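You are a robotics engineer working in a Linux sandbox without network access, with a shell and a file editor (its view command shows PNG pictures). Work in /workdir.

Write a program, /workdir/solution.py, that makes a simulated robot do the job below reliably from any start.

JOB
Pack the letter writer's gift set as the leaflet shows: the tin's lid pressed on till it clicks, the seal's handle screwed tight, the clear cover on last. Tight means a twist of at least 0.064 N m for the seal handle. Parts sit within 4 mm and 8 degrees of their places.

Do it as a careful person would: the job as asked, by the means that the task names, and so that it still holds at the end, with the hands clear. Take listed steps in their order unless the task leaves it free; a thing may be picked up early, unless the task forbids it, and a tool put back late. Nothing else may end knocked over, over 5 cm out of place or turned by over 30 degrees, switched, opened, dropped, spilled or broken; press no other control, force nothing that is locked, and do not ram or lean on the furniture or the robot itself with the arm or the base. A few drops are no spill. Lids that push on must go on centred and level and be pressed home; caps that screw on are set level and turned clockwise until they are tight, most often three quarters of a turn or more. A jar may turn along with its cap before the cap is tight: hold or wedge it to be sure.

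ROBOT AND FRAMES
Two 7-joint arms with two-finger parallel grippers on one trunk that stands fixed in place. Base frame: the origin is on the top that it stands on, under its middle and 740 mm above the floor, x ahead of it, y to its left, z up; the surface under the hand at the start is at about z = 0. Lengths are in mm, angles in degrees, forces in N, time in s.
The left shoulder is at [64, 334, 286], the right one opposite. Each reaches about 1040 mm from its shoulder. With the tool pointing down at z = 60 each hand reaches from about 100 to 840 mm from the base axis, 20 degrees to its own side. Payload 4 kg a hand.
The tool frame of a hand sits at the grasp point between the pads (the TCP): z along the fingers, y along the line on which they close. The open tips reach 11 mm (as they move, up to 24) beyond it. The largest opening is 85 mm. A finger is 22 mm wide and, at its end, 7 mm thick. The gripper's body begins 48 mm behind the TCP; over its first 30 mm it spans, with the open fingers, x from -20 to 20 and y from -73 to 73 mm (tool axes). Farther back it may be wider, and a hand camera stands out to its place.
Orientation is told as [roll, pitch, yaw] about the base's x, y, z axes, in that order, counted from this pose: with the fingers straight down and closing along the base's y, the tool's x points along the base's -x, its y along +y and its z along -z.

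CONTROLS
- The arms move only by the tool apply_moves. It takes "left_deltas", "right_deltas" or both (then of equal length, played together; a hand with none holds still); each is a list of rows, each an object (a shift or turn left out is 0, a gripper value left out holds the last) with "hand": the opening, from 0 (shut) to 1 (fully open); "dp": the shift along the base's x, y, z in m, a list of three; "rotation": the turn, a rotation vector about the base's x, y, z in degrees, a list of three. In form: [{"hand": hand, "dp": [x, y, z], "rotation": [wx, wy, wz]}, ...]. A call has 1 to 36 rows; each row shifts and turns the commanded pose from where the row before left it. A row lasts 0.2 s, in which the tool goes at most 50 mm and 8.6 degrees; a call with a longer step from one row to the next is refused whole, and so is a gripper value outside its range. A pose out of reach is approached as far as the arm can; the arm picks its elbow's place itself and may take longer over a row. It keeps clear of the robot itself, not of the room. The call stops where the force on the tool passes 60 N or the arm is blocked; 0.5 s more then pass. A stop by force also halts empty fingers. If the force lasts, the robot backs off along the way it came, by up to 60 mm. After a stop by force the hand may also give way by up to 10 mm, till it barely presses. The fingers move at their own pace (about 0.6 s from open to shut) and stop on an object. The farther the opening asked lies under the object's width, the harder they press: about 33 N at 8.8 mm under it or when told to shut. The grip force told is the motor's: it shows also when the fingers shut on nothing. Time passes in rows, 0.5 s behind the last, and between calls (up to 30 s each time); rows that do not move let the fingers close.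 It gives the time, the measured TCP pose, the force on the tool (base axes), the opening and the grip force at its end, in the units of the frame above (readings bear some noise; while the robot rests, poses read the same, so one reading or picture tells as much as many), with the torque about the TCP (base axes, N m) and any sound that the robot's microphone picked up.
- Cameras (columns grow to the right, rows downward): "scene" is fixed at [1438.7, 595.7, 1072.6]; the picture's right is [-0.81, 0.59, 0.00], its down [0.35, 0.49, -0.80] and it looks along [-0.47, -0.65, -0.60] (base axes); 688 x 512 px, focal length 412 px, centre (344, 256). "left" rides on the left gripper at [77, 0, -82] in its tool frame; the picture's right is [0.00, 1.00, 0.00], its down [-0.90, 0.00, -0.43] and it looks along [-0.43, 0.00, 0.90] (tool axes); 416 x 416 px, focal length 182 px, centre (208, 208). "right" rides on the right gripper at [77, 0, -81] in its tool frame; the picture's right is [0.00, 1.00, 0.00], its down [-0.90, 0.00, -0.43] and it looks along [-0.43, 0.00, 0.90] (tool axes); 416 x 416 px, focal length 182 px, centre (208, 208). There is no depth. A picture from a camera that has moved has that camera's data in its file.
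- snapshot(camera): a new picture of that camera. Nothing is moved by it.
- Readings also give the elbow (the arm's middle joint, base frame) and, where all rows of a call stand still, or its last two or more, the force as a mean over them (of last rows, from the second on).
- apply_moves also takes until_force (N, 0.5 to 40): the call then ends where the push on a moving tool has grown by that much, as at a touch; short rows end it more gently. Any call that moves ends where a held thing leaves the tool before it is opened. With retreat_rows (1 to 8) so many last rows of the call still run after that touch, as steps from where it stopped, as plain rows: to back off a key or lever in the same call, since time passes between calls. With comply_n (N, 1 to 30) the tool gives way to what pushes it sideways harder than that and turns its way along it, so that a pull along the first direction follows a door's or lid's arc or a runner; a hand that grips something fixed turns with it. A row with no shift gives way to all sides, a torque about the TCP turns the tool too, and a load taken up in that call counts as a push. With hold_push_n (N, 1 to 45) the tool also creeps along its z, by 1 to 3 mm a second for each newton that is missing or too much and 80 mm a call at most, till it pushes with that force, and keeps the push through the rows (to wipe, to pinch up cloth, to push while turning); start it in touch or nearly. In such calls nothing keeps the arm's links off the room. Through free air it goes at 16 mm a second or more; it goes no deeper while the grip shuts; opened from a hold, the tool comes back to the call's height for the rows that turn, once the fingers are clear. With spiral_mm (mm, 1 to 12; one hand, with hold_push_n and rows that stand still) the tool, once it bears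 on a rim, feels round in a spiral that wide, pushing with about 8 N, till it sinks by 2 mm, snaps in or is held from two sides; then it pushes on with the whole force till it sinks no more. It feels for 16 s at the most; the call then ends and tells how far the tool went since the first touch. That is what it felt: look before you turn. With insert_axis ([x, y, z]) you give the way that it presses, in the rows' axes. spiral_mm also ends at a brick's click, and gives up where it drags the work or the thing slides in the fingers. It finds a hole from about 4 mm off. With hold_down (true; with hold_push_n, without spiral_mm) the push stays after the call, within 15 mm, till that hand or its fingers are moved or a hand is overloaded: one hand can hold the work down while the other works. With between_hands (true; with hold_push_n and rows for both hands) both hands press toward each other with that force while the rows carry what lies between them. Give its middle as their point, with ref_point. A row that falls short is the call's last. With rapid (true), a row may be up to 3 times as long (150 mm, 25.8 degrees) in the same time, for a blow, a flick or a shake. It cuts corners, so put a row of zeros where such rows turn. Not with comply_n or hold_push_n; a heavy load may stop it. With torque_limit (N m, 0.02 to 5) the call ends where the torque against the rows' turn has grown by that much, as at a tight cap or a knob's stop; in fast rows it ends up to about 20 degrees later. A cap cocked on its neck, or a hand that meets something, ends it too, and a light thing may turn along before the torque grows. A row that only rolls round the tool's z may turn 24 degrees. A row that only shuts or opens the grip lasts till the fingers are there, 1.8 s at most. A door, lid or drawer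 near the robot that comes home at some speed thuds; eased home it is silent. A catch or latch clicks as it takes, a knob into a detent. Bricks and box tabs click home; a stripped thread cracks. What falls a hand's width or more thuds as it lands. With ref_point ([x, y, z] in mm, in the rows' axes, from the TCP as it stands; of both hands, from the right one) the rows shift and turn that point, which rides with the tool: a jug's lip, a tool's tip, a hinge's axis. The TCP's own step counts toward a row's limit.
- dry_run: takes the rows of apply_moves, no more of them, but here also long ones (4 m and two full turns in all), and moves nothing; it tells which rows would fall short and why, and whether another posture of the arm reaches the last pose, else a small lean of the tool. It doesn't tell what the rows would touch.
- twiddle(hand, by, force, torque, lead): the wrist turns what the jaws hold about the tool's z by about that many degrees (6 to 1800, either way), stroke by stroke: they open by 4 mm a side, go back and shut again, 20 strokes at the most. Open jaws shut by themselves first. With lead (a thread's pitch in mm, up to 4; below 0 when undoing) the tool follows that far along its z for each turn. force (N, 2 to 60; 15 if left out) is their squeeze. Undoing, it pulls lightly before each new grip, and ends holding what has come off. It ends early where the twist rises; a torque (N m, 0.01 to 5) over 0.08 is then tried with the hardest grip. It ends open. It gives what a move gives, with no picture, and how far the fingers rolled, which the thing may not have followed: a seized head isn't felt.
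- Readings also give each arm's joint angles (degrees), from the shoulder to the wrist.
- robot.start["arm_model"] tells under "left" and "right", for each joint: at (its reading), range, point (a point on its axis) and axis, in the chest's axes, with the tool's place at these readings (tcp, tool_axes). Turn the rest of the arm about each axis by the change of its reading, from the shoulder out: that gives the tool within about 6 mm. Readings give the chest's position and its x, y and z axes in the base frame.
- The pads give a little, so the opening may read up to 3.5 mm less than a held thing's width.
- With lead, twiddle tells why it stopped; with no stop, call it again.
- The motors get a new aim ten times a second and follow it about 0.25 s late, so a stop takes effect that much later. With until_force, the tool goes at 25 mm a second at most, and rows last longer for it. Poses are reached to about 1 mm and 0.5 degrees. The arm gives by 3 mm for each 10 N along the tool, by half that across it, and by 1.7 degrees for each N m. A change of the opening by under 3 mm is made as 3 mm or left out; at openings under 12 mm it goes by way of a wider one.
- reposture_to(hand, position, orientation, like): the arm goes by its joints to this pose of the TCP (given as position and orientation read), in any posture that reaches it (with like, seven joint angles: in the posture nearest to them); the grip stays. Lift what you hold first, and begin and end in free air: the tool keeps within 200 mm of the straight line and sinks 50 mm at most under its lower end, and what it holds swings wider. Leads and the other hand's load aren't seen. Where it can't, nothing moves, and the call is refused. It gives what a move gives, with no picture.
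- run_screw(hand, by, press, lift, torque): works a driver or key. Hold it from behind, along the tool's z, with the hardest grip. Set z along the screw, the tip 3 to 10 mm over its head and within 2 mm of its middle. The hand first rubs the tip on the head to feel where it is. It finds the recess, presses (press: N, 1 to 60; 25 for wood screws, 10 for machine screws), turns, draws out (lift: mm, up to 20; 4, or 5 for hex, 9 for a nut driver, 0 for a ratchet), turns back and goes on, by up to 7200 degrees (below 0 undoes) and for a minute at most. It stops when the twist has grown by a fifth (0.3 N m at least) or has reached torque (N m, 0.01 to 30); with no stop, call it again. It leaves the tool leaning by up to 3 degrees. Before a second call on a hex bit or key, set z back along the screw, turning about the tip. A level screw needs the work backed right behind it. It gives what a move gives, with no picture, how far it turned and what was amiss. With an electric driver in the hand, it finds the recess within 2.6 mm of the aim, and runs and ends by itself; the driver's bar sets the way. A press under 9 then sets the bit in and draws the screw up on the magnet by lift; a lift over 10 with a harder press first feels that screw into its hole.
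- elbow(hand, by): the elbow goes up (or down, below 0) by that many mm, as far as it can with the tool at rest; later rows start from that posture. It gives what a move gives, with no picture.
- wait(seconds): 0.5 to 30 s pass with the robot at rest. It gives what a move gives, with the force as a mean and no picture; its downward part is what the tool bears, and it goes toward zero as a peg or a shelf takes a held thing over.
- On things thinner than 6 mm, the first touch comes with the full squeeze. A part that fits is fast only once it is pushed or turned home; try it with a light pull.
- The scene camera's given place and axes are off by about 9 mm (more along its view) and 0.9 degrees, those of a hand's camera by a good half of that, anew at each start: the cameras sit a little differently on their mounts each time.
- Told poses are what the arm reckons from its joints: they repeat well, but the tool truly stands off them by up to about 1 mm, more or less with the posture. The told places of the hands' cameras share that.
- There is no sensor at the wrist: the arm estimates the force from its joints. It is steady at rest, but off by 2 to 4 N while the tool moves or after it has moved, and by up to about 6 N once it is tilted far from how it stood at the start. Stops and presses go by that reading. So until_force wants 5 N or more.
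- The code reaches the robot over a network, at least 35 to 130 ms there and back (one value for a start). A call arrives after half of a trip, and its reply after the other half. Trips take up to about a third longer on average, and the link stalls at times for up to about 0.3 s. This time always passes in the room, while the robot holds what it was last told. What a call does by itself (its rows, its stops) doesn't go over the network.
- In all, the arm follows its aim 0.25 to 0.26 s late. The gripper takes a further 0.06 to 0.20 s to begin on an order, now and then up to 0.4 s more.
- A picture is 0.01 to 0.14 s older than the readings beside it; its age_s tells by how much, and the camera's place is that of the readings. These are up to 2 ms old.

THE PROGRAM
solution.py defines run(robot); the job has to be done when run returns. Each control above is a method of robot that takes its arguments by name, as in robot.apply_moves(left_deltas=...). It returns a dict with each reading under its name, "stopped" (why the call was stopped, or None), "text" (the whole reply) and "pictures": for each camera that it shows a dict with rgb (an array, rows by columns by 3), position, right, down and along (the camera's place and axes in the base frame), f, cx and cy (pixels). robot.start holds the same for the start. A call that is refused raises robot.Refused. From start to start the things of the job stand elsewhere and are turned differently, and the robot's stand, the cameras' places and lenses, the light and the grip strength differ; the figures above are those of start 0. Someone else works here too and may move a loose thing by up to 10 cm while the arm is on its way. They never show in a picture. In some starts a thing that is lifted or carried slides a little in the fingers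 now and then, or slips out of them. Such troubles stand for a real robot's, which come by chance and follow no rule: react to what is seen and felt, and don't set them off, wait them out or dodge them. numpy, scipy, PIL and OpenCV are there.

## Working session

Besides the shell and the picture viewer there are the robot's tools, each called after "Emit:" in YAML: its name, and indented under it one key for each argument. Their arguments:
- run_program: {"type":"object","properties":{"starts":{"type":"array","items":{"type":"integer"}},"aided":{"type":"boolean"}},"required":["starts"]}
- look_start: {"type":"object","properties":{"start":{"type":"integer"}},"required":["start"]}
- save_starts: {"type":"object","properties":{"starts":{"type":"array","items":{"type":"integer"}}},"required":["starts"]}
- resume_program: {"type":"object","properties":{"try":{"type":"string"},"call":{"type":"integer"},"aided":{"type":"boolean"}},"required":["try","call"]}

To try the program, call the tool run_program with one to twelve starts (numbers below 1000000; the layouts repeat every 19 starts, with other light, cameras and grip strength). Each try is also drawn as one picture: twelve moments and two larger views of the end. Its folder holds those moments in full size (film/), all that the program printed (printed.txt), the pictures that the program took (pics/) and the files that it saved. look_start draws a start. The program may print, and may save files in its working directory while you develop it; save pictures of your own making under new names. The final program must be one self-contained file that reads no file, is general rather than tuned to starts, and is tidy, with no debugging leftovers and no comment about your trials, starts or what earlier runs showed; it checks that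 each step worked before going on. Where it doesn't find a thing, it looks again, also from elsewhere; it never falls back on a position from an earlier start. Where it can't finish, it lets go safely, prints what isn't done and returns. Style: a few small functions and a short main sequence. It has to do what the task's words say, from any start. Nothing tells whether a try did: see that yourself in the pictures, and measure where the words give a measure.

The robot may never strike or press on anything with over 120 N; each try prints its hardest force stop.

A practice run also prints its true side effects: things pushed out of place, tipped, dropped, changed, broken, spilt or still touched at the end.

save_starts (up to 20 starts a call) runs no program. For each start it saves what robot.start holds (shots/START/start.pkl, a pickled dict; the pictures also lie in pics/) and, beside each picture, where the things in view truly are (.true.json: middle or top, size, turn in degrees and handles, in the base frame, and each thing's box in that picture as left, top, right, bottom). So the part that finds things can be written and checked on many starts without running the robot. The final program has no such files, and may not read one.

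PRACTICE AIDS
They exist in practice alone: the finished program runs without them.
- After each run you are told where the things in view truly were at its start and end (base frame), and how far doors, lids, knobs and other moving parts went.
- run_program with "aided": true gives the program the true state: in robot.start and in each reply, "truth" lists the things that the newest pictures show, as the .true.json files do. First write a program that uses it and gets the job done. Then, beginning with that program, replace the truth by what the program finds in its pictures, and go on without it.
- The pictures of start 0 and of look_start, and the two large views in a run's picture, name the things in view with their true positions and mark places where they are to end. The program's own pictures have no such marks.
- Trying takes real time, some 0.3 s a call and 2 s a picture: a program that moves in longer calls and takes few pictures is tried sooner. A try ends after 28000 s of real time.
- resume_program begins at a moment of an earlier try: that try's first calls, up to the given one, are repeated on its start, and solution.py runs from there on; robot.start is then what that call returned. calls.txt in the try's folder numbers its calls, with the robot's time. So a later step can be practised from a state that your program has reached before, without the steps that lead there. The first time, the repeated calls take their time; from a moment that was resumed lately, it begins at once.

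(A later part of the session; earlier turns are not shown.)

View /tmp/a.png

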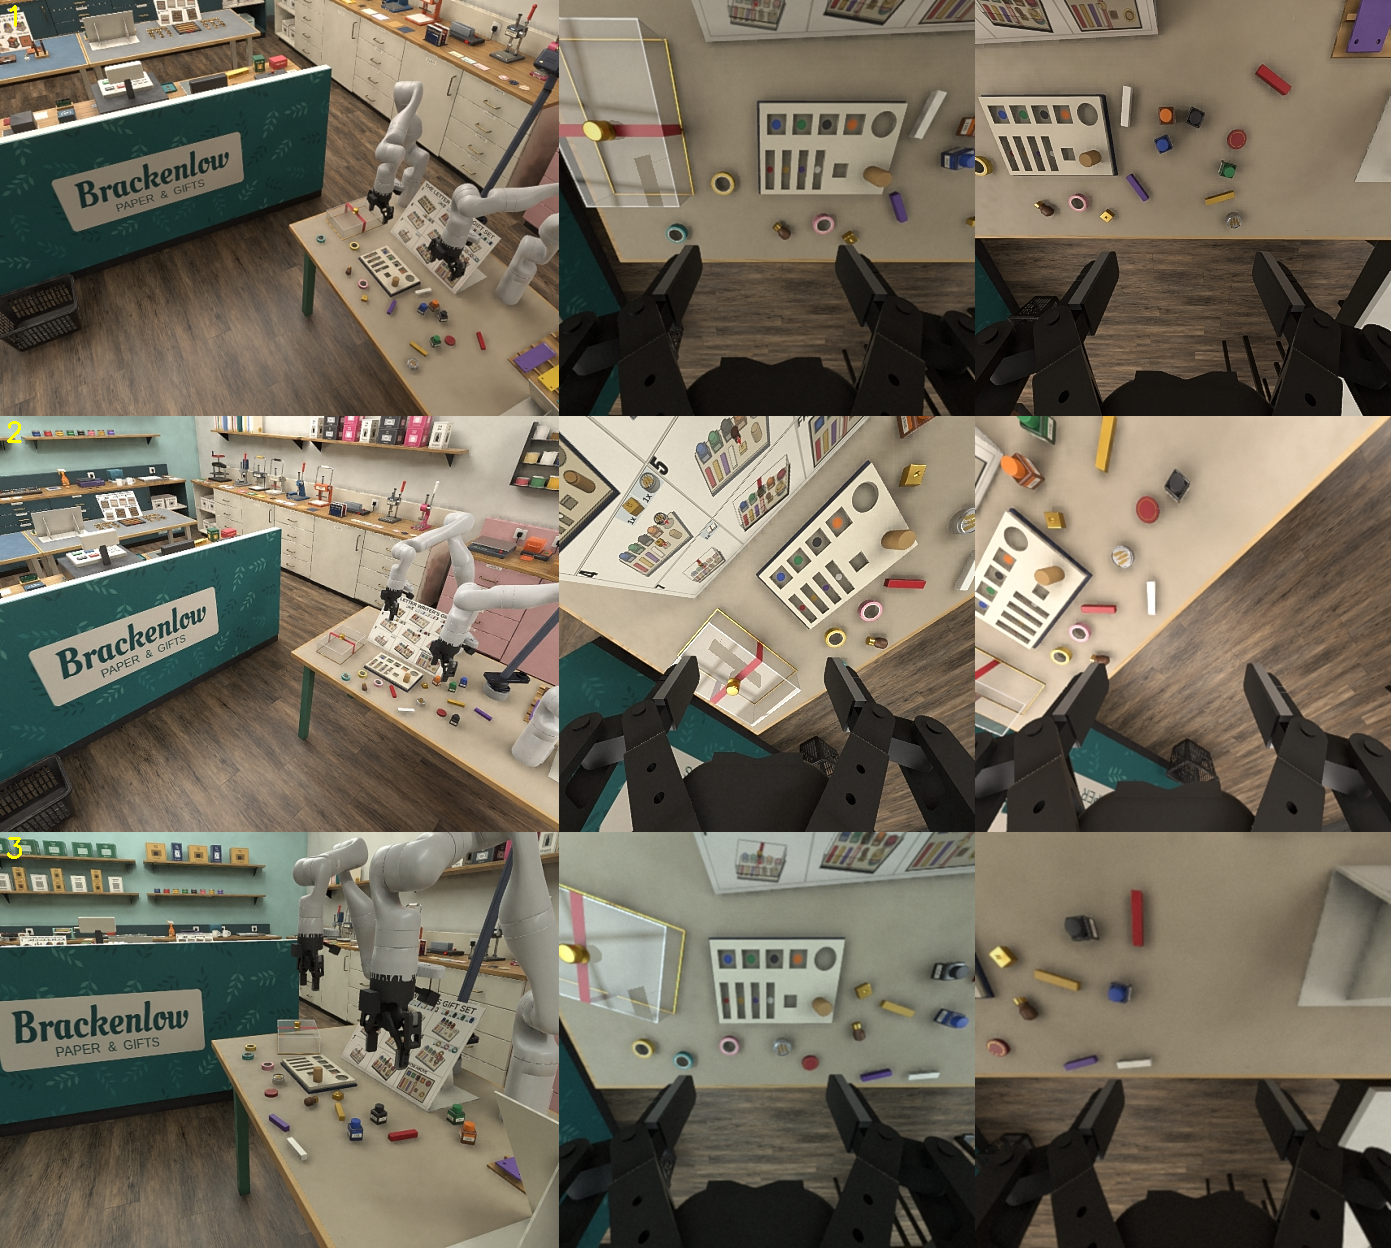

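View /tmp/b.png

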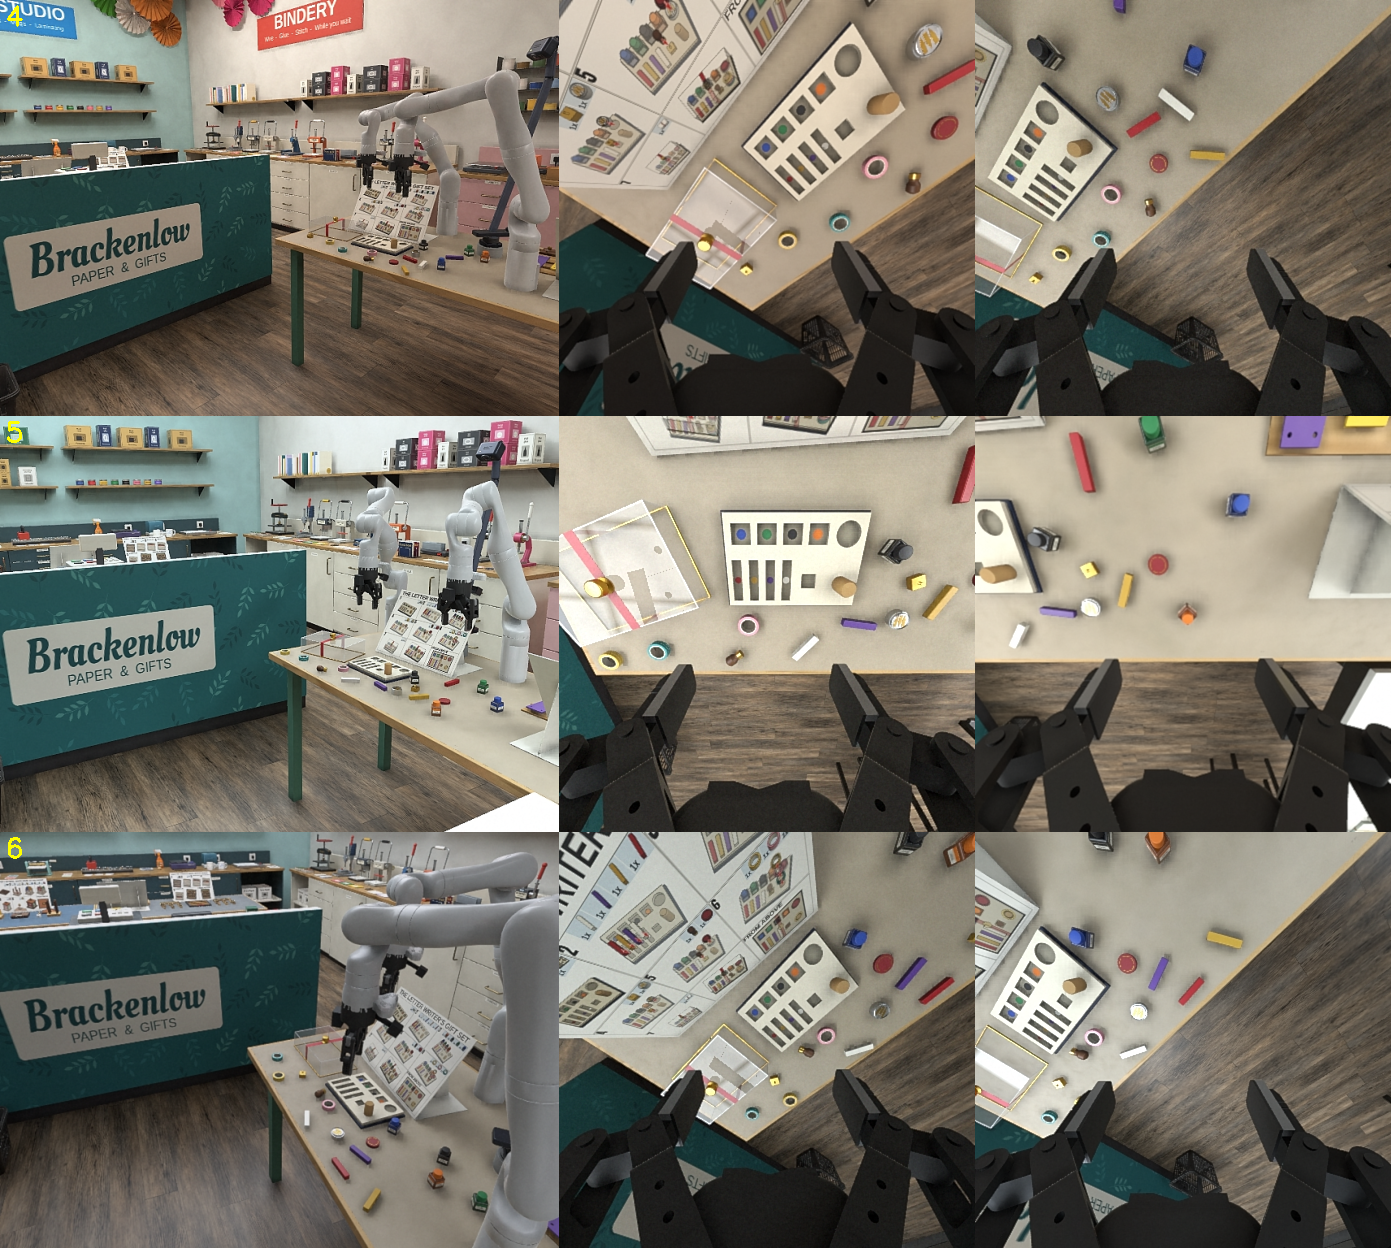

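```bash
cd /workdir; python3 -c "
import pickle, numpy as np, cv2
from PIL import Image
def sheet(ss,name):
    rows=[]
    for s in ss:
        d=pickle.load(open(f'shots/{s}/start.pkl','rb'))
        p=d['pictures']
        sc=cv2.resize(p['scene']['rgb'],(559,416),interpolation=cv2.INTER_AREA)
        r=np.hstack([sc,p['right']['rgb'],p['left']['rgb']]).copy()
        cv2.putText(r,str(s),(5,25),0,0.9,(255,255,0),2)
        rows.append(r)
    Image.fromarray(np.vstack(rows)).save(name)
sheet([10,11,12],'/tmp/a.png');sheet([13,14,15],'/tmp/b.png');sheet([16,17,18],'/tmp/d.png')
"
```

```text
(no output)
```

View /tmp/c.png

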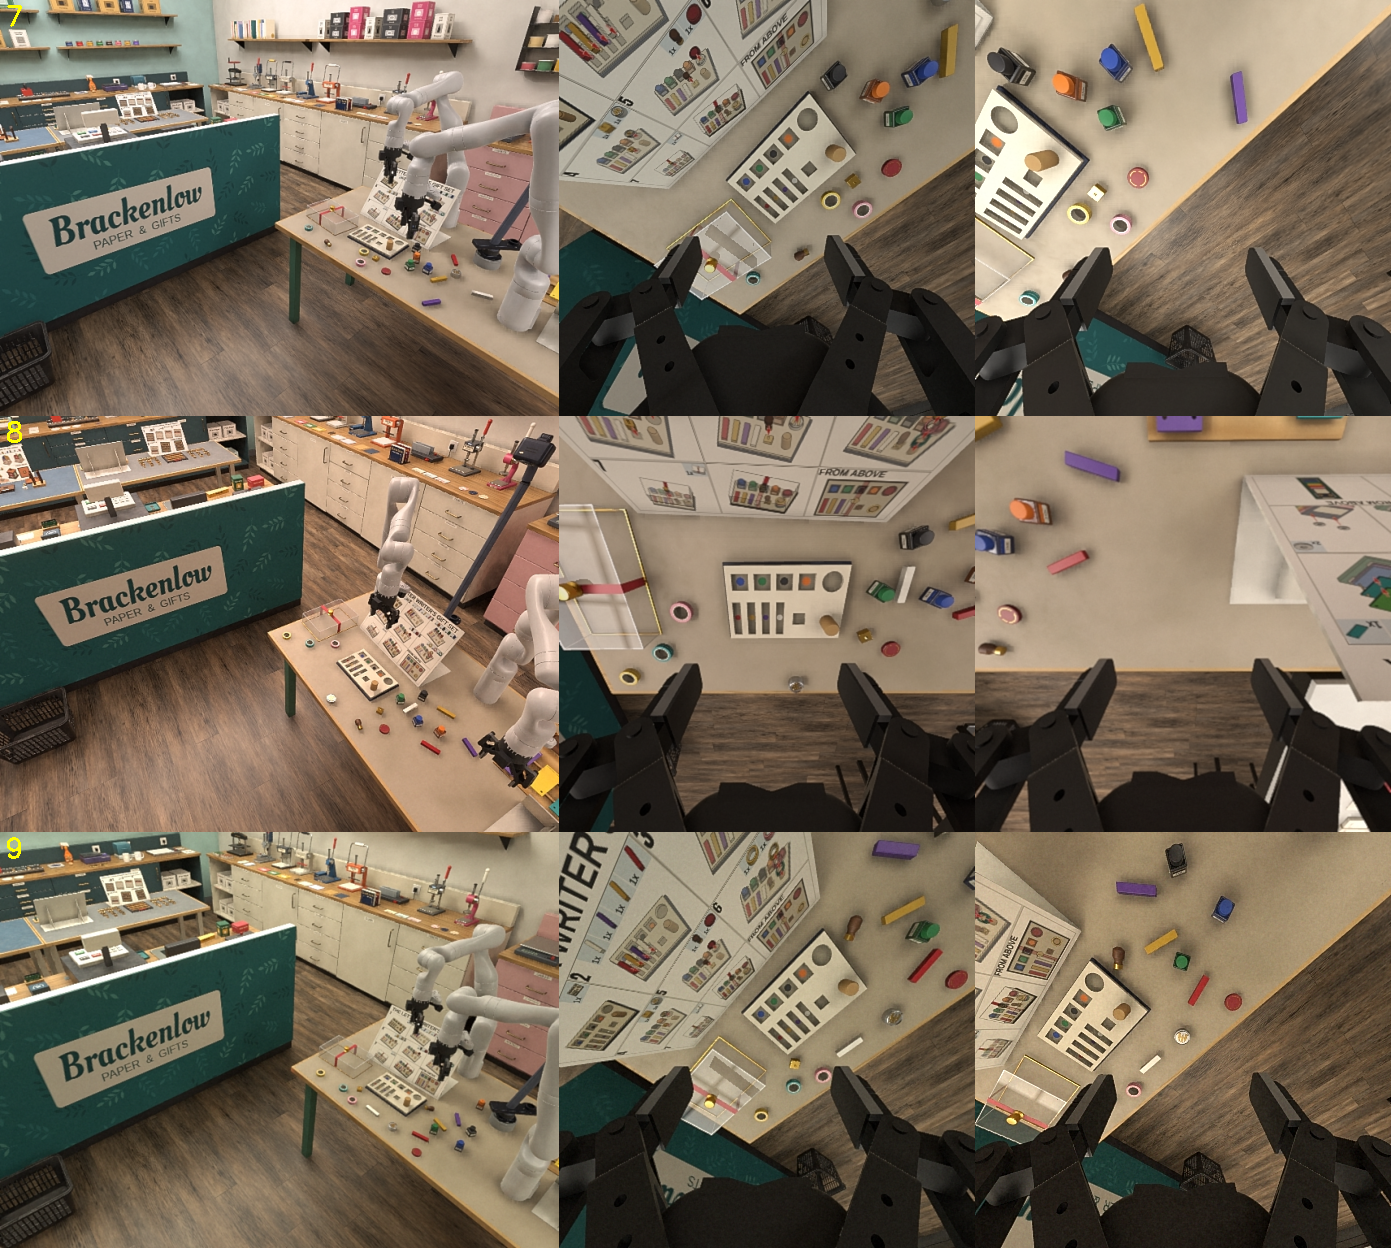

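View /tmp/d.png

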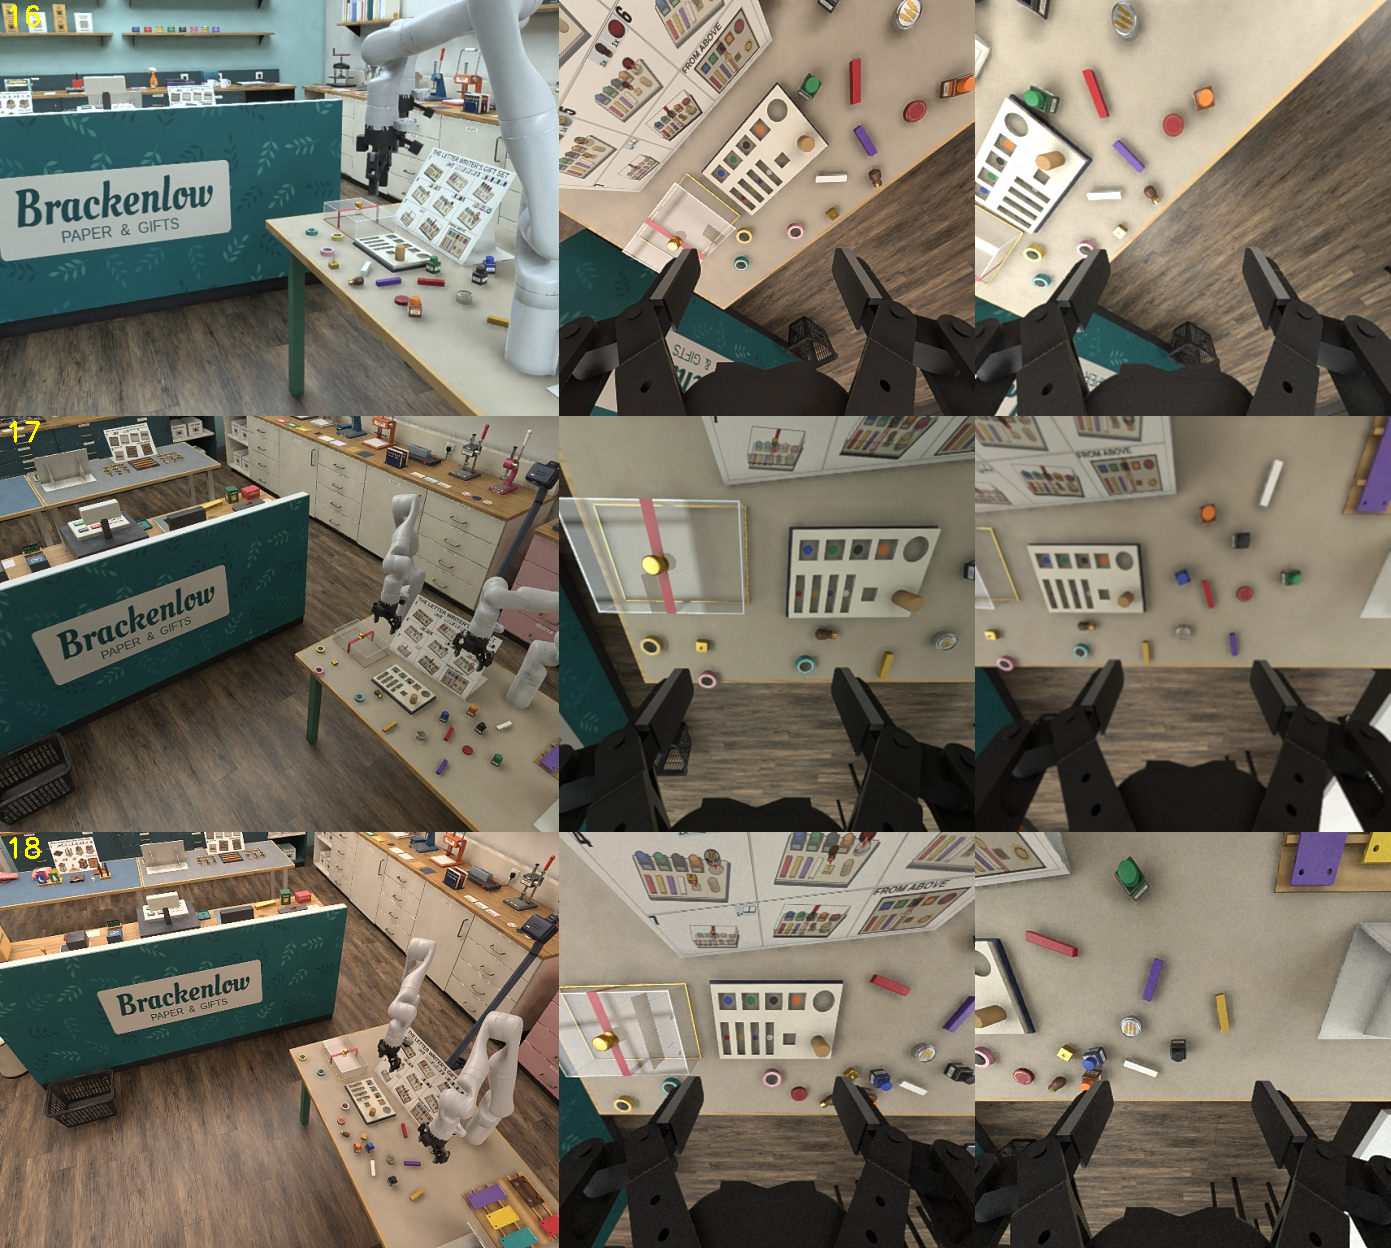

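```bash
mkdir -p /workdir/dev; cd /workdir; cat > dev/u.py <<'E'
import pickle, json, numpy as np, cv2
from PIL import Image
def load(s): return pickle.load(open(f'/workdir/shots/{s}/start.pkl','rb'))
def truth(s): return {t['name']:t for t in json.load(open(f'/workdir/shots/{s}/pics/000_scene.true.json'))['things']}
def ray(p,u,v):
    return np.array(p['along'])+np.array(p['right'])*(u-p['cx'])/p['f']+np.array(p['down'])*(v-p['cy'])/p['f']
def hit(p,u,v,z=0):
    r=ray(p,u,v); o=np.array(p['position']); return o+r*(z-o[2])/r[2]
def proj(p,X):
    d=np.asarray(X,float)-np.array(p['position']); w=d@np.array(p['along'])
    return np.stack([p['cx']+p['f']*(d@np.array(p['right']))/w,p['cy']+p['f']*(d@np.array(p['down']))/w],-1)
def ortho(p,x0,x1,y0,y1,z=0,res=1):
    X,Y=np.meshgrid(np.arange(x0,x1,res),np.arange(y0,y1,res),indexing='ij')
    uv=proj(p,np.stack([X,Y,np.full(X.shape,z)],-1)).astype(np.float32)-0.5
    return cv2.remap(p['rgb'],uv[...,0],uv[...,1],cv2.INTER_CUBIC)
def pic(path):
    p=json.load(open(path[:-4]+'.json')); p={k:(np.array(v) if isinstance(v,list) else v) for k,v in p.items()}
    p['rgb']=np.array(Image.open(path).convert('RGB')); return p
def save(a,name): Image.fromarray(np.ascontiguousarray(a).astype(np.uint8)).save(name)
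E
cd dev; python3 -c "
from u import *
d=load(0);p=d['pictures']['right']
for u,v in [(368,183),(1165,158),(230,763),(1200,765),(0,170)]: print(hit(p,u/3,v/3).round())
for u,v in [(628,321),(1040,321),(968,572),(628,572)]: print(hit(p,u/3,v/3,20).round())
p=d['pictures']['scene']
for u,v in [(465,350),(825,577),(45,390),(928,495)]: print(hit(p,330+u/4,180+v/4).round())
for s in range(19):
    d=load(s); print(s,d['left_joint angles'],d['right_joint angles'])
"

```

```text
[ 280. -253.    0.]
[271. 177.   0.]
[ 679. -453.    0.]
[683. 382.   0.]
[ 274. -451.    0.]
[ 348. -111.   20.]
[348. 122.  20.]
[499. 121.  20.]
[ 498. -111.   20.]
[ 306. -241.    0.]
[289. 170.   0.]
[ 699. -445.    0.]
[117. 165.   0.]
0 [41.8, 25.9, 69.2, 98.4, -25.3, 73.4, -147.1] [6.5, 22.6, -33.2, 85.2, 12.5, 75.8, 139.2]
1 [-35.1, 25.7, -65.7, 83.3, 23.3, 85.7, 149.9] [10.5, 24.1, -29.0, 87.2, 12.1, 71.8, 138.7]
2 [-11.8, 16.5, -43.0, 94.9, 11.7, 73.2, 146.5] [-17.6, 23.6, -40.7, 90.4, 15.9, 71.9, 154.3]
3 [22.2, 24.7, 40.3, 90.9, -16.7, 70.5, -159.0] [3.8, 22.2, -35.5, 86.4, 13.1, 75.4, 139.4]
4 [0.7, 19.0, -35.2, 86.7, 11.1, 77.7, 143.2] [-17.8, 28.8, -50.6, 84.4, 22.4, 77.3, 145.8]
5 [30.0, 23.1, 59.9, 91.7, -20.4, 77.0, -147.4] [25.2, 27.0, -15.7, 79.8, 7.3, 74.2, 138.7]
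6 [3.1, 14.1, -26.4, 86.2, 6.3, 81.0, 150.3] [-21.3, 17.4, -57.0, 87.3, 14.6, 83.1, 143.8]
7 [-9.1, 19.1, -41.8, 97.7, 13.6, 68.2, 143.7] [-17.2, 19.2, -53.8, 90.8, 15.7, 77.9, 141.6]
8 [-15.2, 27.7, 25.7, 83.0, -12.2, 72.1, -137.8] [38.0, 18.4, -7.0, 88.7, 2.5, 72.9, 134.5]
9 [23.0, 12.2, -19.5, 87.0, 4.1, 81.5, 137.3] [-28.5, 16.1, -61.4, 90.4, 14.2, 81.8, 146.0]
10 [-38.9, 32.3, -71.9, 93.9, 31.4, 77.1, 142.3] [8.7, 24.5, -30.4, 89.9, 12.9, 69.2, 138.5]
11 [-10.7, 14.1, -37.3, 98.6, 8.8, 70.3, 150.8] [-15.9, 18.8, -53.4, 86.8, 15.2, 81.9, 141.9]
12 [-34.2, 31.5, -60.7, 88.2, 28.1, 76.6, 150.5] [-7.4, 21.0, -43.8, 94.0, 15.2, 71.1, 140.5]
13 [-50.2, 35.9, -82.6, 100.4, 36.6, 77.2, 139.9] [15.5, 26.5, -27.4, 82.2, 12.3, 74.3, 136.2]
14 [-4.4, 16.0, -37.7, 84.7, 9.8, 82.6, 146.6] [-20.9, 32.1, -57.1, 86.4, 27.4, 76.4, 141.3]
15 [-50.5, 36.1, -88.9, 92.9, 36.2, 87.0, 139.6] [12.7, 24.9, -29.4, 81.9, 12.3, 76.5, 137.3]
16 [-16.5, 18.2, -50.4, 94.4, 14.5, 74.3, 143.6] [6.1, 20.6, -33.1, 79.4, 11.2, 83.2, 141.1]
17 [-37.9, 31.9, -92.3, 89.3, 32.0, 91.7, 126.3] [-4.9, 20.7, -40.5, 94.3, 14.3, 70.2, 141.3]
18 [33.2, 19.8, 60.3, 102.7, -18.6, 68.2, -147.4] [42.1, 21.1, -3.9, 88.5, 1.5, 70.4, 133.8]
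```

```bash
cd /workdir; cat > dev/base.py <<'E'
import numpy as np, cv2, pickle, time, os
from scipy.spatial.transform import Rotation as Rot
R0=np.diag([-1.,1.,-1.])
def rot(yaw=0,pitch=0,roll=0): return Rot.from_euler('xyz',[roll,pitch,yaw],degrees=True).as_matrix()@R0
class Arm:
    def __init__(s,robot,side):
        s.r=robot; s.side=side; s.last=robot.start; s.sync(robot.start); s.hand=1.0
    def sync(s,rep):
        s.p=np.array(rep[s.side+'_position'],float); o=rep[s.side+'_orientation']; s.R=rot(o[2],o[1],o[0])
    def call(s,rows,**kw):
        t=time.time()
        rep=s.r.apply_moves(**{s.side+'_deltas':rows},**kw); s.last=rep
        print(f"[{rep['clock']:.1f}] {s.side} n={len(rows)} p={rep[s.side+'_position']} o={rep[s.side+'_orientation']} F={rep[s.side+'_wrist_force']} M={rep[s.side+'_moment']} op={rep[s.side+'_opening']} g={rep[s.side+'_gripper_force']} q={rep[s.side+'_joint angles']} stop={rep['stopped']} pics={list(rep.get('pictures',{}))} rt={time.time()-t:.1f}")
        return rep
    def go(s,p=None,R=None,hand=None,turn=0,step=45,**kw):
        p=s.p if p is None else np.array(p,float)
        if turn: w=np.array([0,0,turn],float); R=Rot.from_rotvec(w,degrees=True).as_matrix()@s.R
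        else:
            R=s.R if R is None else R
            w=Rot.from_matrix(R@s.R.T).as_rotvec(degrees=True)
        n=int(max(1,np.ceil(np.linalg.norm(p-s.p)/step),np.ceil(np.linalg.norm(w)/8)))
        if hand is not None: s.hand=hand
        rows=[dict(dp=list((p-s.p)/n/1000),rotation=list(w/n),hand=s.hand) for i in range(n)]
        for i in range(0,n,36):
            rep=s.call(rows[i:i+36],**kw)
        s.p=p; s.R=R
        if rep['stopped']: s.sync(rep)
        return rep
E
cat > solution.py <<'E'
import sys; sys.path.insert(0,'/workdir/dev')
from base import *
def run(robot):
    print(os.getcwd())
    print(robot.start.keys()); print(robot.start.get('truth'))
    a=Arm(robot,'right')
    def snap():
        t=time.time(); r=robot.snapshot(camera='right'); print('snap',time.time()-t, r.keys()); return r
    r=a.go([470,-114,290]); print(r['text'])
    r=snap(); print(r['text'])
    a.go(turn=-180)
    snap()
    for y in (-170,-40,90):
        for x,z in ((330,250),(370,160),(380,90)):
            a.go([x,y,z],rot(180,20)); snap()
        a.go([380,y,250])
    a.go([400,0,250],rot(180,0)); snap()
    print(robot.dry_run(right_deltas=[dict(dp=[0.6,0,0])])['text'])
    print(robot.dry_run(right_deltas=[dict(dp=[0.1,0,0])]))
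E
```

```text
(no output)
```

Emit:
run_program:
  starts: [0]
  aided: true

```text
start 0: the program ran to its end; ended at 25 s after 29 calls; force stops 0; side effects: none; picture: runs/002_start0/film.png
truly, at the start (base frame, mm): small blue ink bottle middle [633.0, 68.0, 23.0], turned -15.0 degrees; small green ink bottle middle [354.0, 390.0, 23.0], turned 98.0 degrees; small black ink bottle middle [422.0, 408.0, 23.0], turned -40.0 degrees; small orange ink bottle middle [554.0, 182.0, 23.0], turned -139.0 degrees; red wax stick middle [332.0, 170.0, 8.0], turned -54.0 degrees; gold wax stick middle [302.0, 320.0, 8.0], turned 145.0 degrees; purple wax stick middle [621.0, 262.0, 8.0], turned 76.0 degrees; white wax stick middle [411.0, 315.0, 8.0], turned 179.0 degrees; teal tape roll middle [637.0, -156.0, 8.0], turned 34.0 degrees; pink tape roll middle [648.0, -18.0, 8.0], turned 13.0 degrees; yellow tape roll middle [640.0, -367.0, 8.0], turned -36.0 degrees; nib tin middle [408.0, 197.0, 11.0], turned 114.0 degrees; seal die middle [552.0, 236.0, 12.0], turned 58.0 degrees; clear cover middle [485.0, -276.0, 46.0], turned 77.0 degrees; tin lid middle [533.0, 375.0, 5.0], turned -115.0 degrees; seal handle middle [548.0, -12.0, 12.0], turned -15.0 degrees
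truly, at the end (base frame, mm): small blue ink bottle middle [633.0, 68.0, 23.0], turned -15.0 degrees; small green ink bottle middle [354.0, 390.0, 23.0], turned 98.0 degrees; small black ink bottle middle [422.0, 408.0, 23.0], turned -40.0 degrees; small orange ink bottle middle [554.0, 182.0, 23.0], turned -139.0 degrees; red wax stick middle [332.0, 170.0, 8.0], turned -54.0 degrees; gold wax stick middle [302.0, 320.0, 8.0], turned 145.0 degrees; purple wax stick middle [621.0, 262.0, 8.0], turned 76.0 degrees; white wax stick middle [411.0, 315.0, 8.0], turned 179.0 degrees; teal tape roll middle [637.0, -156.0, 8.0], turned 34.0 degrees; pink tape roll middle [648.0, -18.0, 8.0], turned 13.0 degrees; yellow tape roll middle [640.0, -367.0, 8.0], turned -36.0 degrees; nib tin middle [408.0, 197.0, 11.0], turned 114.0 degrees; seal die middle [552.0, 236.0, 12.0], turned 58.0 degrees; clear cover middle [485.0, -276.0, 46.0], turned 77.0 degrees; tin lid middle [533.0, 375.0, 5.0], turned -115.0 degrees; seal handle middle [548.0, -12.0, 12.0], turned -15.0 degrees
short: row 1 (row 1: joint 4 at its end (1 is at the shoulder); short by 341.0 mm and 0.0 degrees; no clear posture reaches the last pose from here)
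{'stopped': None, 'text': 'every row is in reach', 'every row is in reach': '', 'truth': [{'name': 'small blue ink bottle', 'centre': [633.0, 68.0, 23.0], 'size': [30.0, 30.0, 46.0], 'yaw': -15.0, 'tilt': 0, 'foot_top_z': [0.0, 46.0]}, {'name': 'small green ink bottle', 'centre': [354.0, 390.0, 23.0], 'size': [30.0, 30.0, 46.0], 'yaw': 98.0, 'tilt': 0, 'foot_top_z': [0.0, 46.0]}, {'name': 'small black ink bottle', 'centre': [422.0, 408.0, 23.0], 'size': [30.0, 30.0, 46.0], 'yaw': -40.0, 'tilt': 0, 'foot_top_z': [0.0, 46.0]}, {'name': 'small orange ink bottle', 'centre': [554.0, 182.0, 23.0], 'size': [30.0, 30.0, 46.0], 'yaw': -139.0, 'tilt': 0, 'foot_top_z': [0.0, 46.0]}, {'name': 'red wax stick', 'centre': [332.0, 170.0, 8.0], 'size': [15.0, 70.0, 15.0], 'yaw': -54.0, 'tilt': 0, 'foot_top_z': [0.0, 15.0]}, {'name': 'gold wax stick', 'centre': [302.0, 320.0, 8.0], 'size': [15.0, 70.0, 15.0], 'yaw': 145.0, 'tilt': 0, 'foot_top_z': [0.0, 15.0]}, {'name': 'purple wax stick', 'centre': [621.0, 262.0, 8.0], 'size': [15.0, 70.0, 15.0], 'yaw': 76.0, 'tilt': 0, 'foot_top_z': [0.0, 15.0]}, {'name': 'white wax stick', 'centre': [411.0, 315.0, 8.0], 'size': [15.0, 70.0, 15.0], 'yaw': 179.0, 'tilt': 0, 'foot_top_z': [0.0, 15.0]}, {'name': 'teal tape roll', 'centre': [637.0, -156.0, 8.0], 'size': [42.0, 42.0, 15.0], 'yaw': 34.0, 'tilt': 0, 'foot_top_z': [0.0, 15.0]}, {'name': 'pink tape roll', 'centre': [648.0, -18.0, 8.0], 'size': [42.0, 42.0, 15.0], 'yaw': 13.0, 'tilt': 0, 'foot_top_z': [0.0, 15.0]}, {'name': 'yellow tape roll', 'centre': [640.0, -367.0, 8.0], 'size': [42.0, 42.0, 15.0], 'yaw': -36.0, 'tilt': 0, 'foot_top_z': [0.0, 15.0]}, {'name': 'nib tin', 'centre': [408.0, 197.0, 11.0], 'size': [38.0, 38.0, 22.0], 'yaw': 114.0, 'tilt': 0, 'foot_top_z': [0.0, 22.0]}, {'name': 'seal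 die', 'centre': [552.0, 236.0, 12.0], 'size': [24.0, 24.0, 24.0], 'yaw': 58.0, 'tilt': 0, 'foot_top_z': [0.0, 24.0]}, {'name': 'clear cover', 'centre': [485.0, -276.0, 46.0], 'size': [238.0, 158.0, 91.0], 'yaw': 77.0, 'tilt': 0, 'foot_top_z': [0.0, 91.0]}, {'name': 'tin lid', 'centre': [533.0, 375.0, 5.0], 'size': [40.0, 40.0, 10.0], 'yaw': -115.0, 'tilt': 0, 'foot_top_z': [0.0, 10.0]}, {'name': 'seal handle', 'centre': [548.0, -12.0, 12.0], 'size': [24.0, 24.0, 41.0], 'yaw': -15.0, 'tilt': 84, 'foot_top_z': [-2.0, 26.0]}], 'pictures': {}}
```

```bash
cd /workdir; ls runs runs/002_start0 runs/002_start0/pics; cut -c1-400 runs/002_start0/printed.txt | head -90; cat runs/002_start0/calls.txt | cut -c1-200 | head
```

```text
runs:
002_start0

runs/002_start0:
calls.txt
film
film.png
pics
printed.txt
solution.py

runs/002_start0/pics:
000_left.json
000_left.png
000_right.json
000_right.png
000_scene.json
000_scene.png
002_right.json
002_right.png
005_right.json
005_right.png
007_right.json
007_right.png
009_right.json
009_right.png
011_right.json
011_right.png
015_right.json
015_right.png
017_right.json
017_right.png
020_right.json
020_right.png
023_right.json
023_right.png
025_right.json
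025_right.png
028_right.json
028_right.png
031_right.json
031_right.png
/workdir/runs/002_start0
dict_keys(['stopped', 'text', 'clock', 'left_position', 'left_orientation', 'left_wrist_force', 'left_moment', 'left_opening', 'left_gripper_force', 'left_joint angles', 'left_elbow', 'right_position', 'right_orientation', 'right_wrist_force', 'right_moment', 'right_opening', 'right_gripper_force', 'right_joint angles', 'right_elbow', 'chest position', 'chest axes', 'truth', 'pictures', 'arm_model
[{'name': 'small blue ink bottle', 'centre': [633.0, 68.0, 23.0], 'size': [30.0, 30.0, 46.0], 'yaw': -15.0, 'tilt': 0, 'foot_top_z': [0.0, 46.0]}, {'name': 'small green ink bottle', 'centre': [354.0, 390.0, 23.0], 'size': [30.0, 30.0, 46.0], 'yaw': 98.0, 'tilt': 0, 'foot_top_z': [0.0, 46.0]}, {'name': 'small black ink bottle', 'centre': [422.0, 408.0, 23.0], 'size': [30.0, 30.0, 46.0], 'yaw': -40.
[0.8] right n=1 p=[469.8, -114.1, 289.7] o=[0.1, 0.1, -0.1] F=[-1.6, 2.1, -0.3] M=[-0.33, -0.22, 0.05] op=85.2 g=0.1 q=[6.7, 25.6, -32.5, 81.1, 13.7, 77.3, 140.2] stop=None pics=[] rt=0.8
clock: 0.8
left_position: [462.9, 369.1, 259.8]
left_orientation: [0.0, 0.0, 0.0]
left_wrist_force: [0.2, -0.1, 0.1]
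left_moment: [0.02, 0.03, 0.0]
left_opening: 85.2
left_gripper_force: 0.1
left_joint angles: [41.8, 25.9, 69.2, 98.4, -25.3, 73.4, -147.1]
left_elbow: [206.9, 211.0, 662.1]
right_position: [469.8, -114.1, 289.7]
right_orientation: [0.1, 0.1, -0.1]
right_wrist_force: [-1.6, 2.1, -0.3]
right_moment: [-0.33, -0.22, 0.05]
right_opening: 85.2
right_gripper_force: 0.1
right_joint angles: [6.7, 25.6, -32.5, 81.1, 13.7, 77.3, 140.2]
right_elbow: [238.0, -316.0, 666.9]
right joints allow a turn about the tool's z of: [360.0, -80.0]
chest position: [0.0, -0.1, 285.7]
chest axes: [[1.0, 0.0, 0.0], [0.0, 1.0, 0.0], [0.0, 0.0, 1.0]]
snap 0.796844482421875 dict_keys(['stopped', 'text', 'taken', 'truth', 'pictures'])
taken
[6.0] right n=23 p=[469.1, -113.4, 289.9] o=[-0.1, -0.2, 179.7] F=[0.6, -0.5, 1.7] M=[0.46, 0.23, 0.06] op=85.2 g=0.0 q=[30.5, 22.1, 4.3, 82.0, -1.8, 76.1, -26.4] stop=None pics=[] rt=4.6
snap 0.8315753936767578 dict_keys(['stopped', 'text', 'taken', 'truth', 'pictures'])
[7.4] right n=4 p=[329.6, -170.2, 250.2] o=[-0.2, 20.3, -179.9] F=[0.0, 3.5, 1.8] M=[-0.4, 0.38, -0.3] op=85.2 g=0.1 q=[41.6, -5.6, -2.2, 127.0, 19.3, 45.1, -55.7] stop=None pics=[] rt=1.8
snap 0.8534624576568604 dict_keys(['stopped', 'text', 'taken', 'truth', 'pictures'])
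[8.6] right n=3 p=[369.3, -170.3, 159.4] o=[0.0, 19.9, 180.0] F=[-1.1, 1.0, 1.3] M=[-0.09, -0.06, -0.22] op=85.2 g=0.0 q=[38.9, 9.4, 1.3, 133.3, 29.9, 24.2, -63.7] stop=None pics=[] rt=1.3
snap 0.7652714252471924 dict_keys(['stopped', 'text', 'taken', 'truth', 'pictures'])
[9.7] right n=2 p=[379.4, -170.2, 89.8] o=[-0.1, 19.9, -180.0] F=[-1.3, 1.4, 1.0] M=[0.02, 0.23, -0.06] op=85.2 g=0.0 q=[50.8, 22.4, 18.2, 138.2, 47.5, 5.8, -81.5] stop=None pics=[] rt=1.2
snap 0.7495410442352295 dict_keys(['stopped', 'text', 'taken', 'truth', 'pictures'])
[11.2] right n=4 p=[378.9, -170.7, 250.3] o=[-0.2, 20.1, -180.0] F=[-0.2, 0.4, 1.1] M=[0.02, 0.09, -0.03] op=85.2 g=0.0 q=[30.4, -0.1, -6.0, 121.8, 17.1, 43.1, -47.3] stop=None pics=[] rt=1.4
[13.3] right n=4 p=[329.7, -40.1, 250.2] o=[-0.1, 20.0, -180.0] F=[0.2, -0.6, 2.8] M=[0.23, 0.43, 0.06] op=85.2 g=0.1 q=[45.8, 9.4, -16.6, 111.8, 25.9, 52.3, -76.7] stop=None pics=[] rt=2.3
snap 0.6648566722869873 dict_keys(['stopped', 'text', 'taken', 'truth', 'pictures'])
[15.3] right n=3 p=[370.3, -39.7, 160.3] o=[-0.1, 20.0, -180.0] F=[-1.1, 0.9, 2.8] M=[-0.09, 0.21, -0.15] op=85.2 g=0.1 q=[45.7, 20.3, -11.4, 117.3, 35.8, 36.5, -83.9] stop=None pics=[] rt=2.1
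snap 0.645158052444458 dict_keys(['stopped', 'text', 'taken', 'truth', 'pictures'])
[16.5] right n=2 p=[379.6, -39.7, 89.6] o=[-0.1, 20.0, -180.0] F=[-1.2, 1.0, 1.4] M=[-0.17, 0.14, -0.07] op=85.2 g=0.1 q=[51.0, 29.2, -3.2, 121.1, 46.3, 24.6, -95.3] stop=None pics=[] rt=1.5
snap 0.901620626449585 dict_keys(['stopped', 'text', 'taken', 'truth', 'pictures'])
[17.9] right n=4 p=[379.6, -40.1, 250.7] o=[-0.1, 20.0, -180.0] F=[-0.6, 1.3, 0.3] M=[-0.11, 0.05, 0.05] op=85.2 g=0.0 q=[40.6, 12.7, -15.4, 107.4, 25.5, 51.3, -69.7] stop=None pics=[] rt=2.5
[19.4] right n=4 p=[329.2, 90.4, 250.2] o=[0.0, 20.0, -180.0] F=[-2.5, 0.3, 0.5] M=[0.01, -0.22, 0.0] op=85.2 g=0.0 q=[56.9, 24.3, -17.1, 91.1, 29.6, 62.3, -85.4] stop=None pics=[] rt=2.7
snap 0.6881520748138428 dict_keys(['stopped', 'text', 'taken', 'truth', 'pictures'])
[20.6] right n=3 p=[370.0, 89.6, 159.6] o=[0.0, 19.9, -180.0] F=[-3.6, 2.1, 0.9] M=[-0.31, -0.44, -0.11] op=85.2 g=0.0 q=[55.0, 32.4, -13.3, 96.3, 34.4, 48.8, -88.1] stop=None pics=[] rt=2.1
snap 0.6040282249450684 dict_keys(['stopped', 'text', 'taken', 'truth', 'pictures'])
[21.6] right n=2 p=[379.5, 90.6, 90.5] o=[-0.1, 20.0, -180.0] F=[-1.0, 0.1, 2.5] M=[0.03, 0.04, -0.07] op=85.2 g=0.1 q=[57.0, 39.0, -9.1, 99.4, 39.0, 39.3, -93.7] stop=None pics=[] rt=1.4
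snap 0.7568991184234619 dict_keys(['stopped', 'text', 'taken', 'truth', 'pictures'])
[23.8] right n=4 p=[379.6, 90.2, 249.8] o=[-0.1, 20.0, -180.0] F=[-1.5, 0.1, 0.7] M=[-0.01, -0.03, -0.12] op=85.2 g=0.1 q=[53.0, 26.7, -14.9, 87.2, 28.6, 61.4, -78.6] stop=None pics=[] rt=2.3
[25.0] right n=3 p=[399.6, 0.6, 250.1] o=[-0.3, 0.0, -179.9] F=[-1.4, 2.8, 1.1] M=[-0.2, -0.02, 0.17] op=85.2 g=0.1 q=[29.9, 26.7, -21.6, 84.5, 9.9, 70.4, -52.6] stop=None pics=[] rt=1.3
snap 0.6780350208282471 dict_keys(['stopped', 'text', 'taken', 'truth', 'pictures'])
right hand would fall short: row 1 (row 1: joint 4 at its end (1 is at the shoulder); short by 341.0 mm and 0.0 degrees; no clear posture reaches the last pose from here)
{'stopped': None, 'text': 'every row is in reach', 'every row is in reach': '', 'truth': [{'name': 'small blue ink bottle', 'centre': [633.0, 68.0, 23.0], 'size': [30.0, 30.0, 46.0], 'yaw': -15.0, 'tilt': 0, 'foot_top_z': [0.0, 46.0]}, {'name': 'small green ink bottle', 'centre': [354.0, 390.0, 23.0], 'size': [30.0, 30.0, 46.0], 'yaw': 98.0, 'tilt': 0, 'foot_top_z': [0.0, 46.0]}, {'name': 'small b
1 0.8 s apply_moves
2 0.8 s snapshot
3 6.0 s apply_moves
4 6.0 s snapshot
5 7.4 s apply_moves
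6 7.5 s snapshot
7 8.6 s apply_moves
8 8.7 s snapshot
9 9.7 s apply_moves
10 9.7 s snapshot
```

View /workdir/runs/002_start0/film.png

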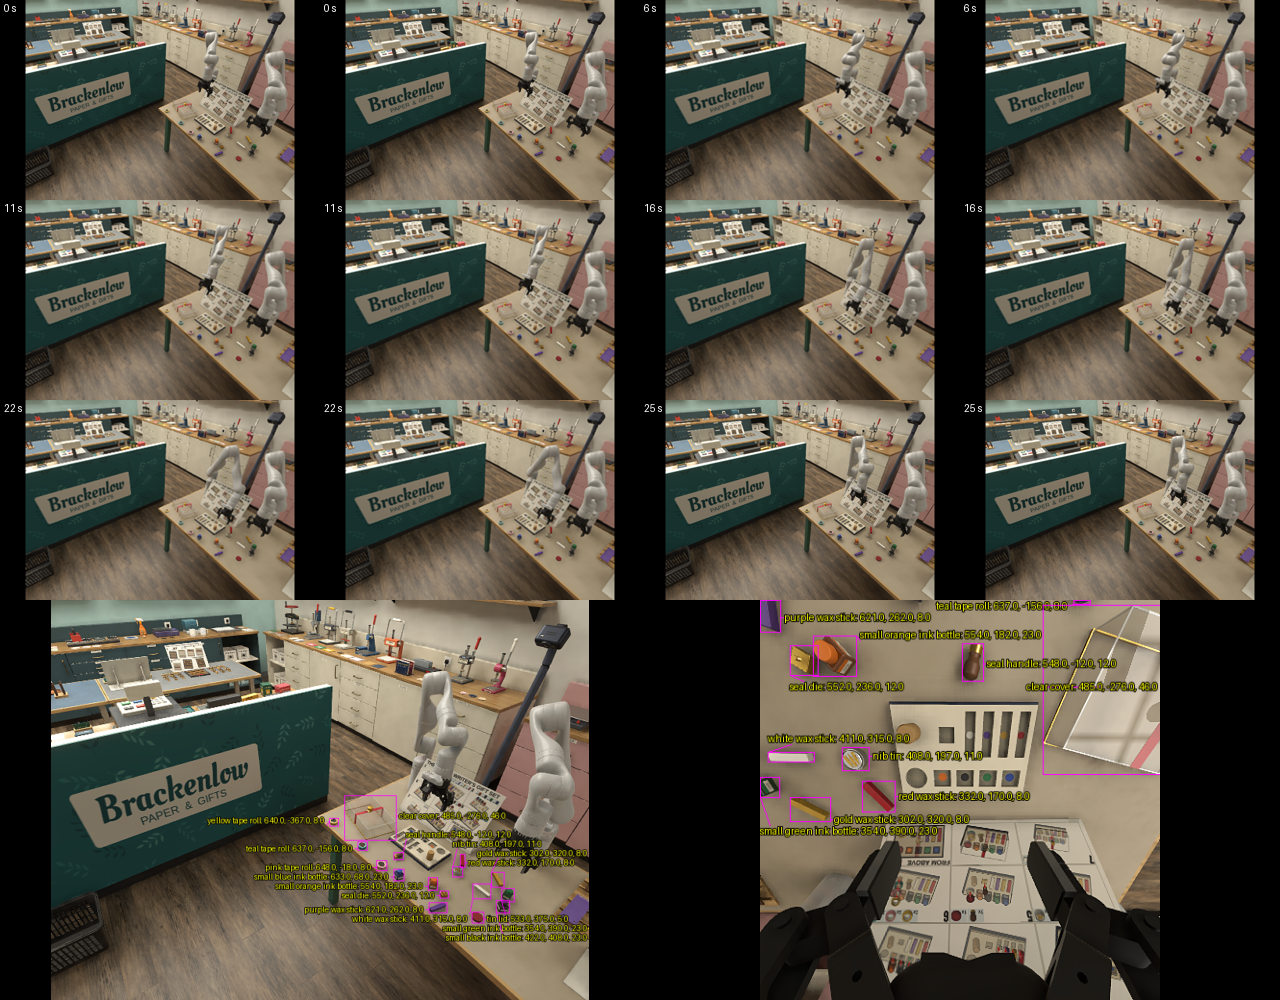

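```bash
cd /workdir/dev; cat > sheet.py <<'E'
import sys,glob
from u import *
def sheet(files,out,cols=3,scale=1.0,crop=None):
    ims=[]
    for f in files:
        a=np.array(Image.open(f).convert('RGB'))
        if crop: a=a[crop[1]:crop[3],crop[0]:crop[2]]
        a=cv2.resize(a,None,fx=scale,fy=scale,interpolation=cv2.INTER_CUBIC if scale>1 else cv2.INTER_AREA)
        cv2.putText(a,f.split('/')[-1][:-4],(3,14),0,0.5,(255,255,0),1); ims.append(a)
    h=max(i.shape[0] for i in ims); w=max(i.shape[1] for i in ims)
    rows=-(-len(ims)//cols); S=np.zeros((rows*h,cols*w,3),np.uint8)
    for k,i in enumerate(ims): S[k//cols*h:k//cols*h+i.shape[0],k%cols*w:k%cols*w+i.shape[1]]=i
    save(S,out)
if __name__=='__main__':
    sheet(sys.argv[4:],sys.argv[1],int(sys.argv[2]),float(sys.argv[3]))
E
python3 sheet.py /tmp/a.png 3 1.1 $(ls ../runs/002_start0/pics/0*_right.png | sed -n 4,12p)
```

```text
(no output)
```

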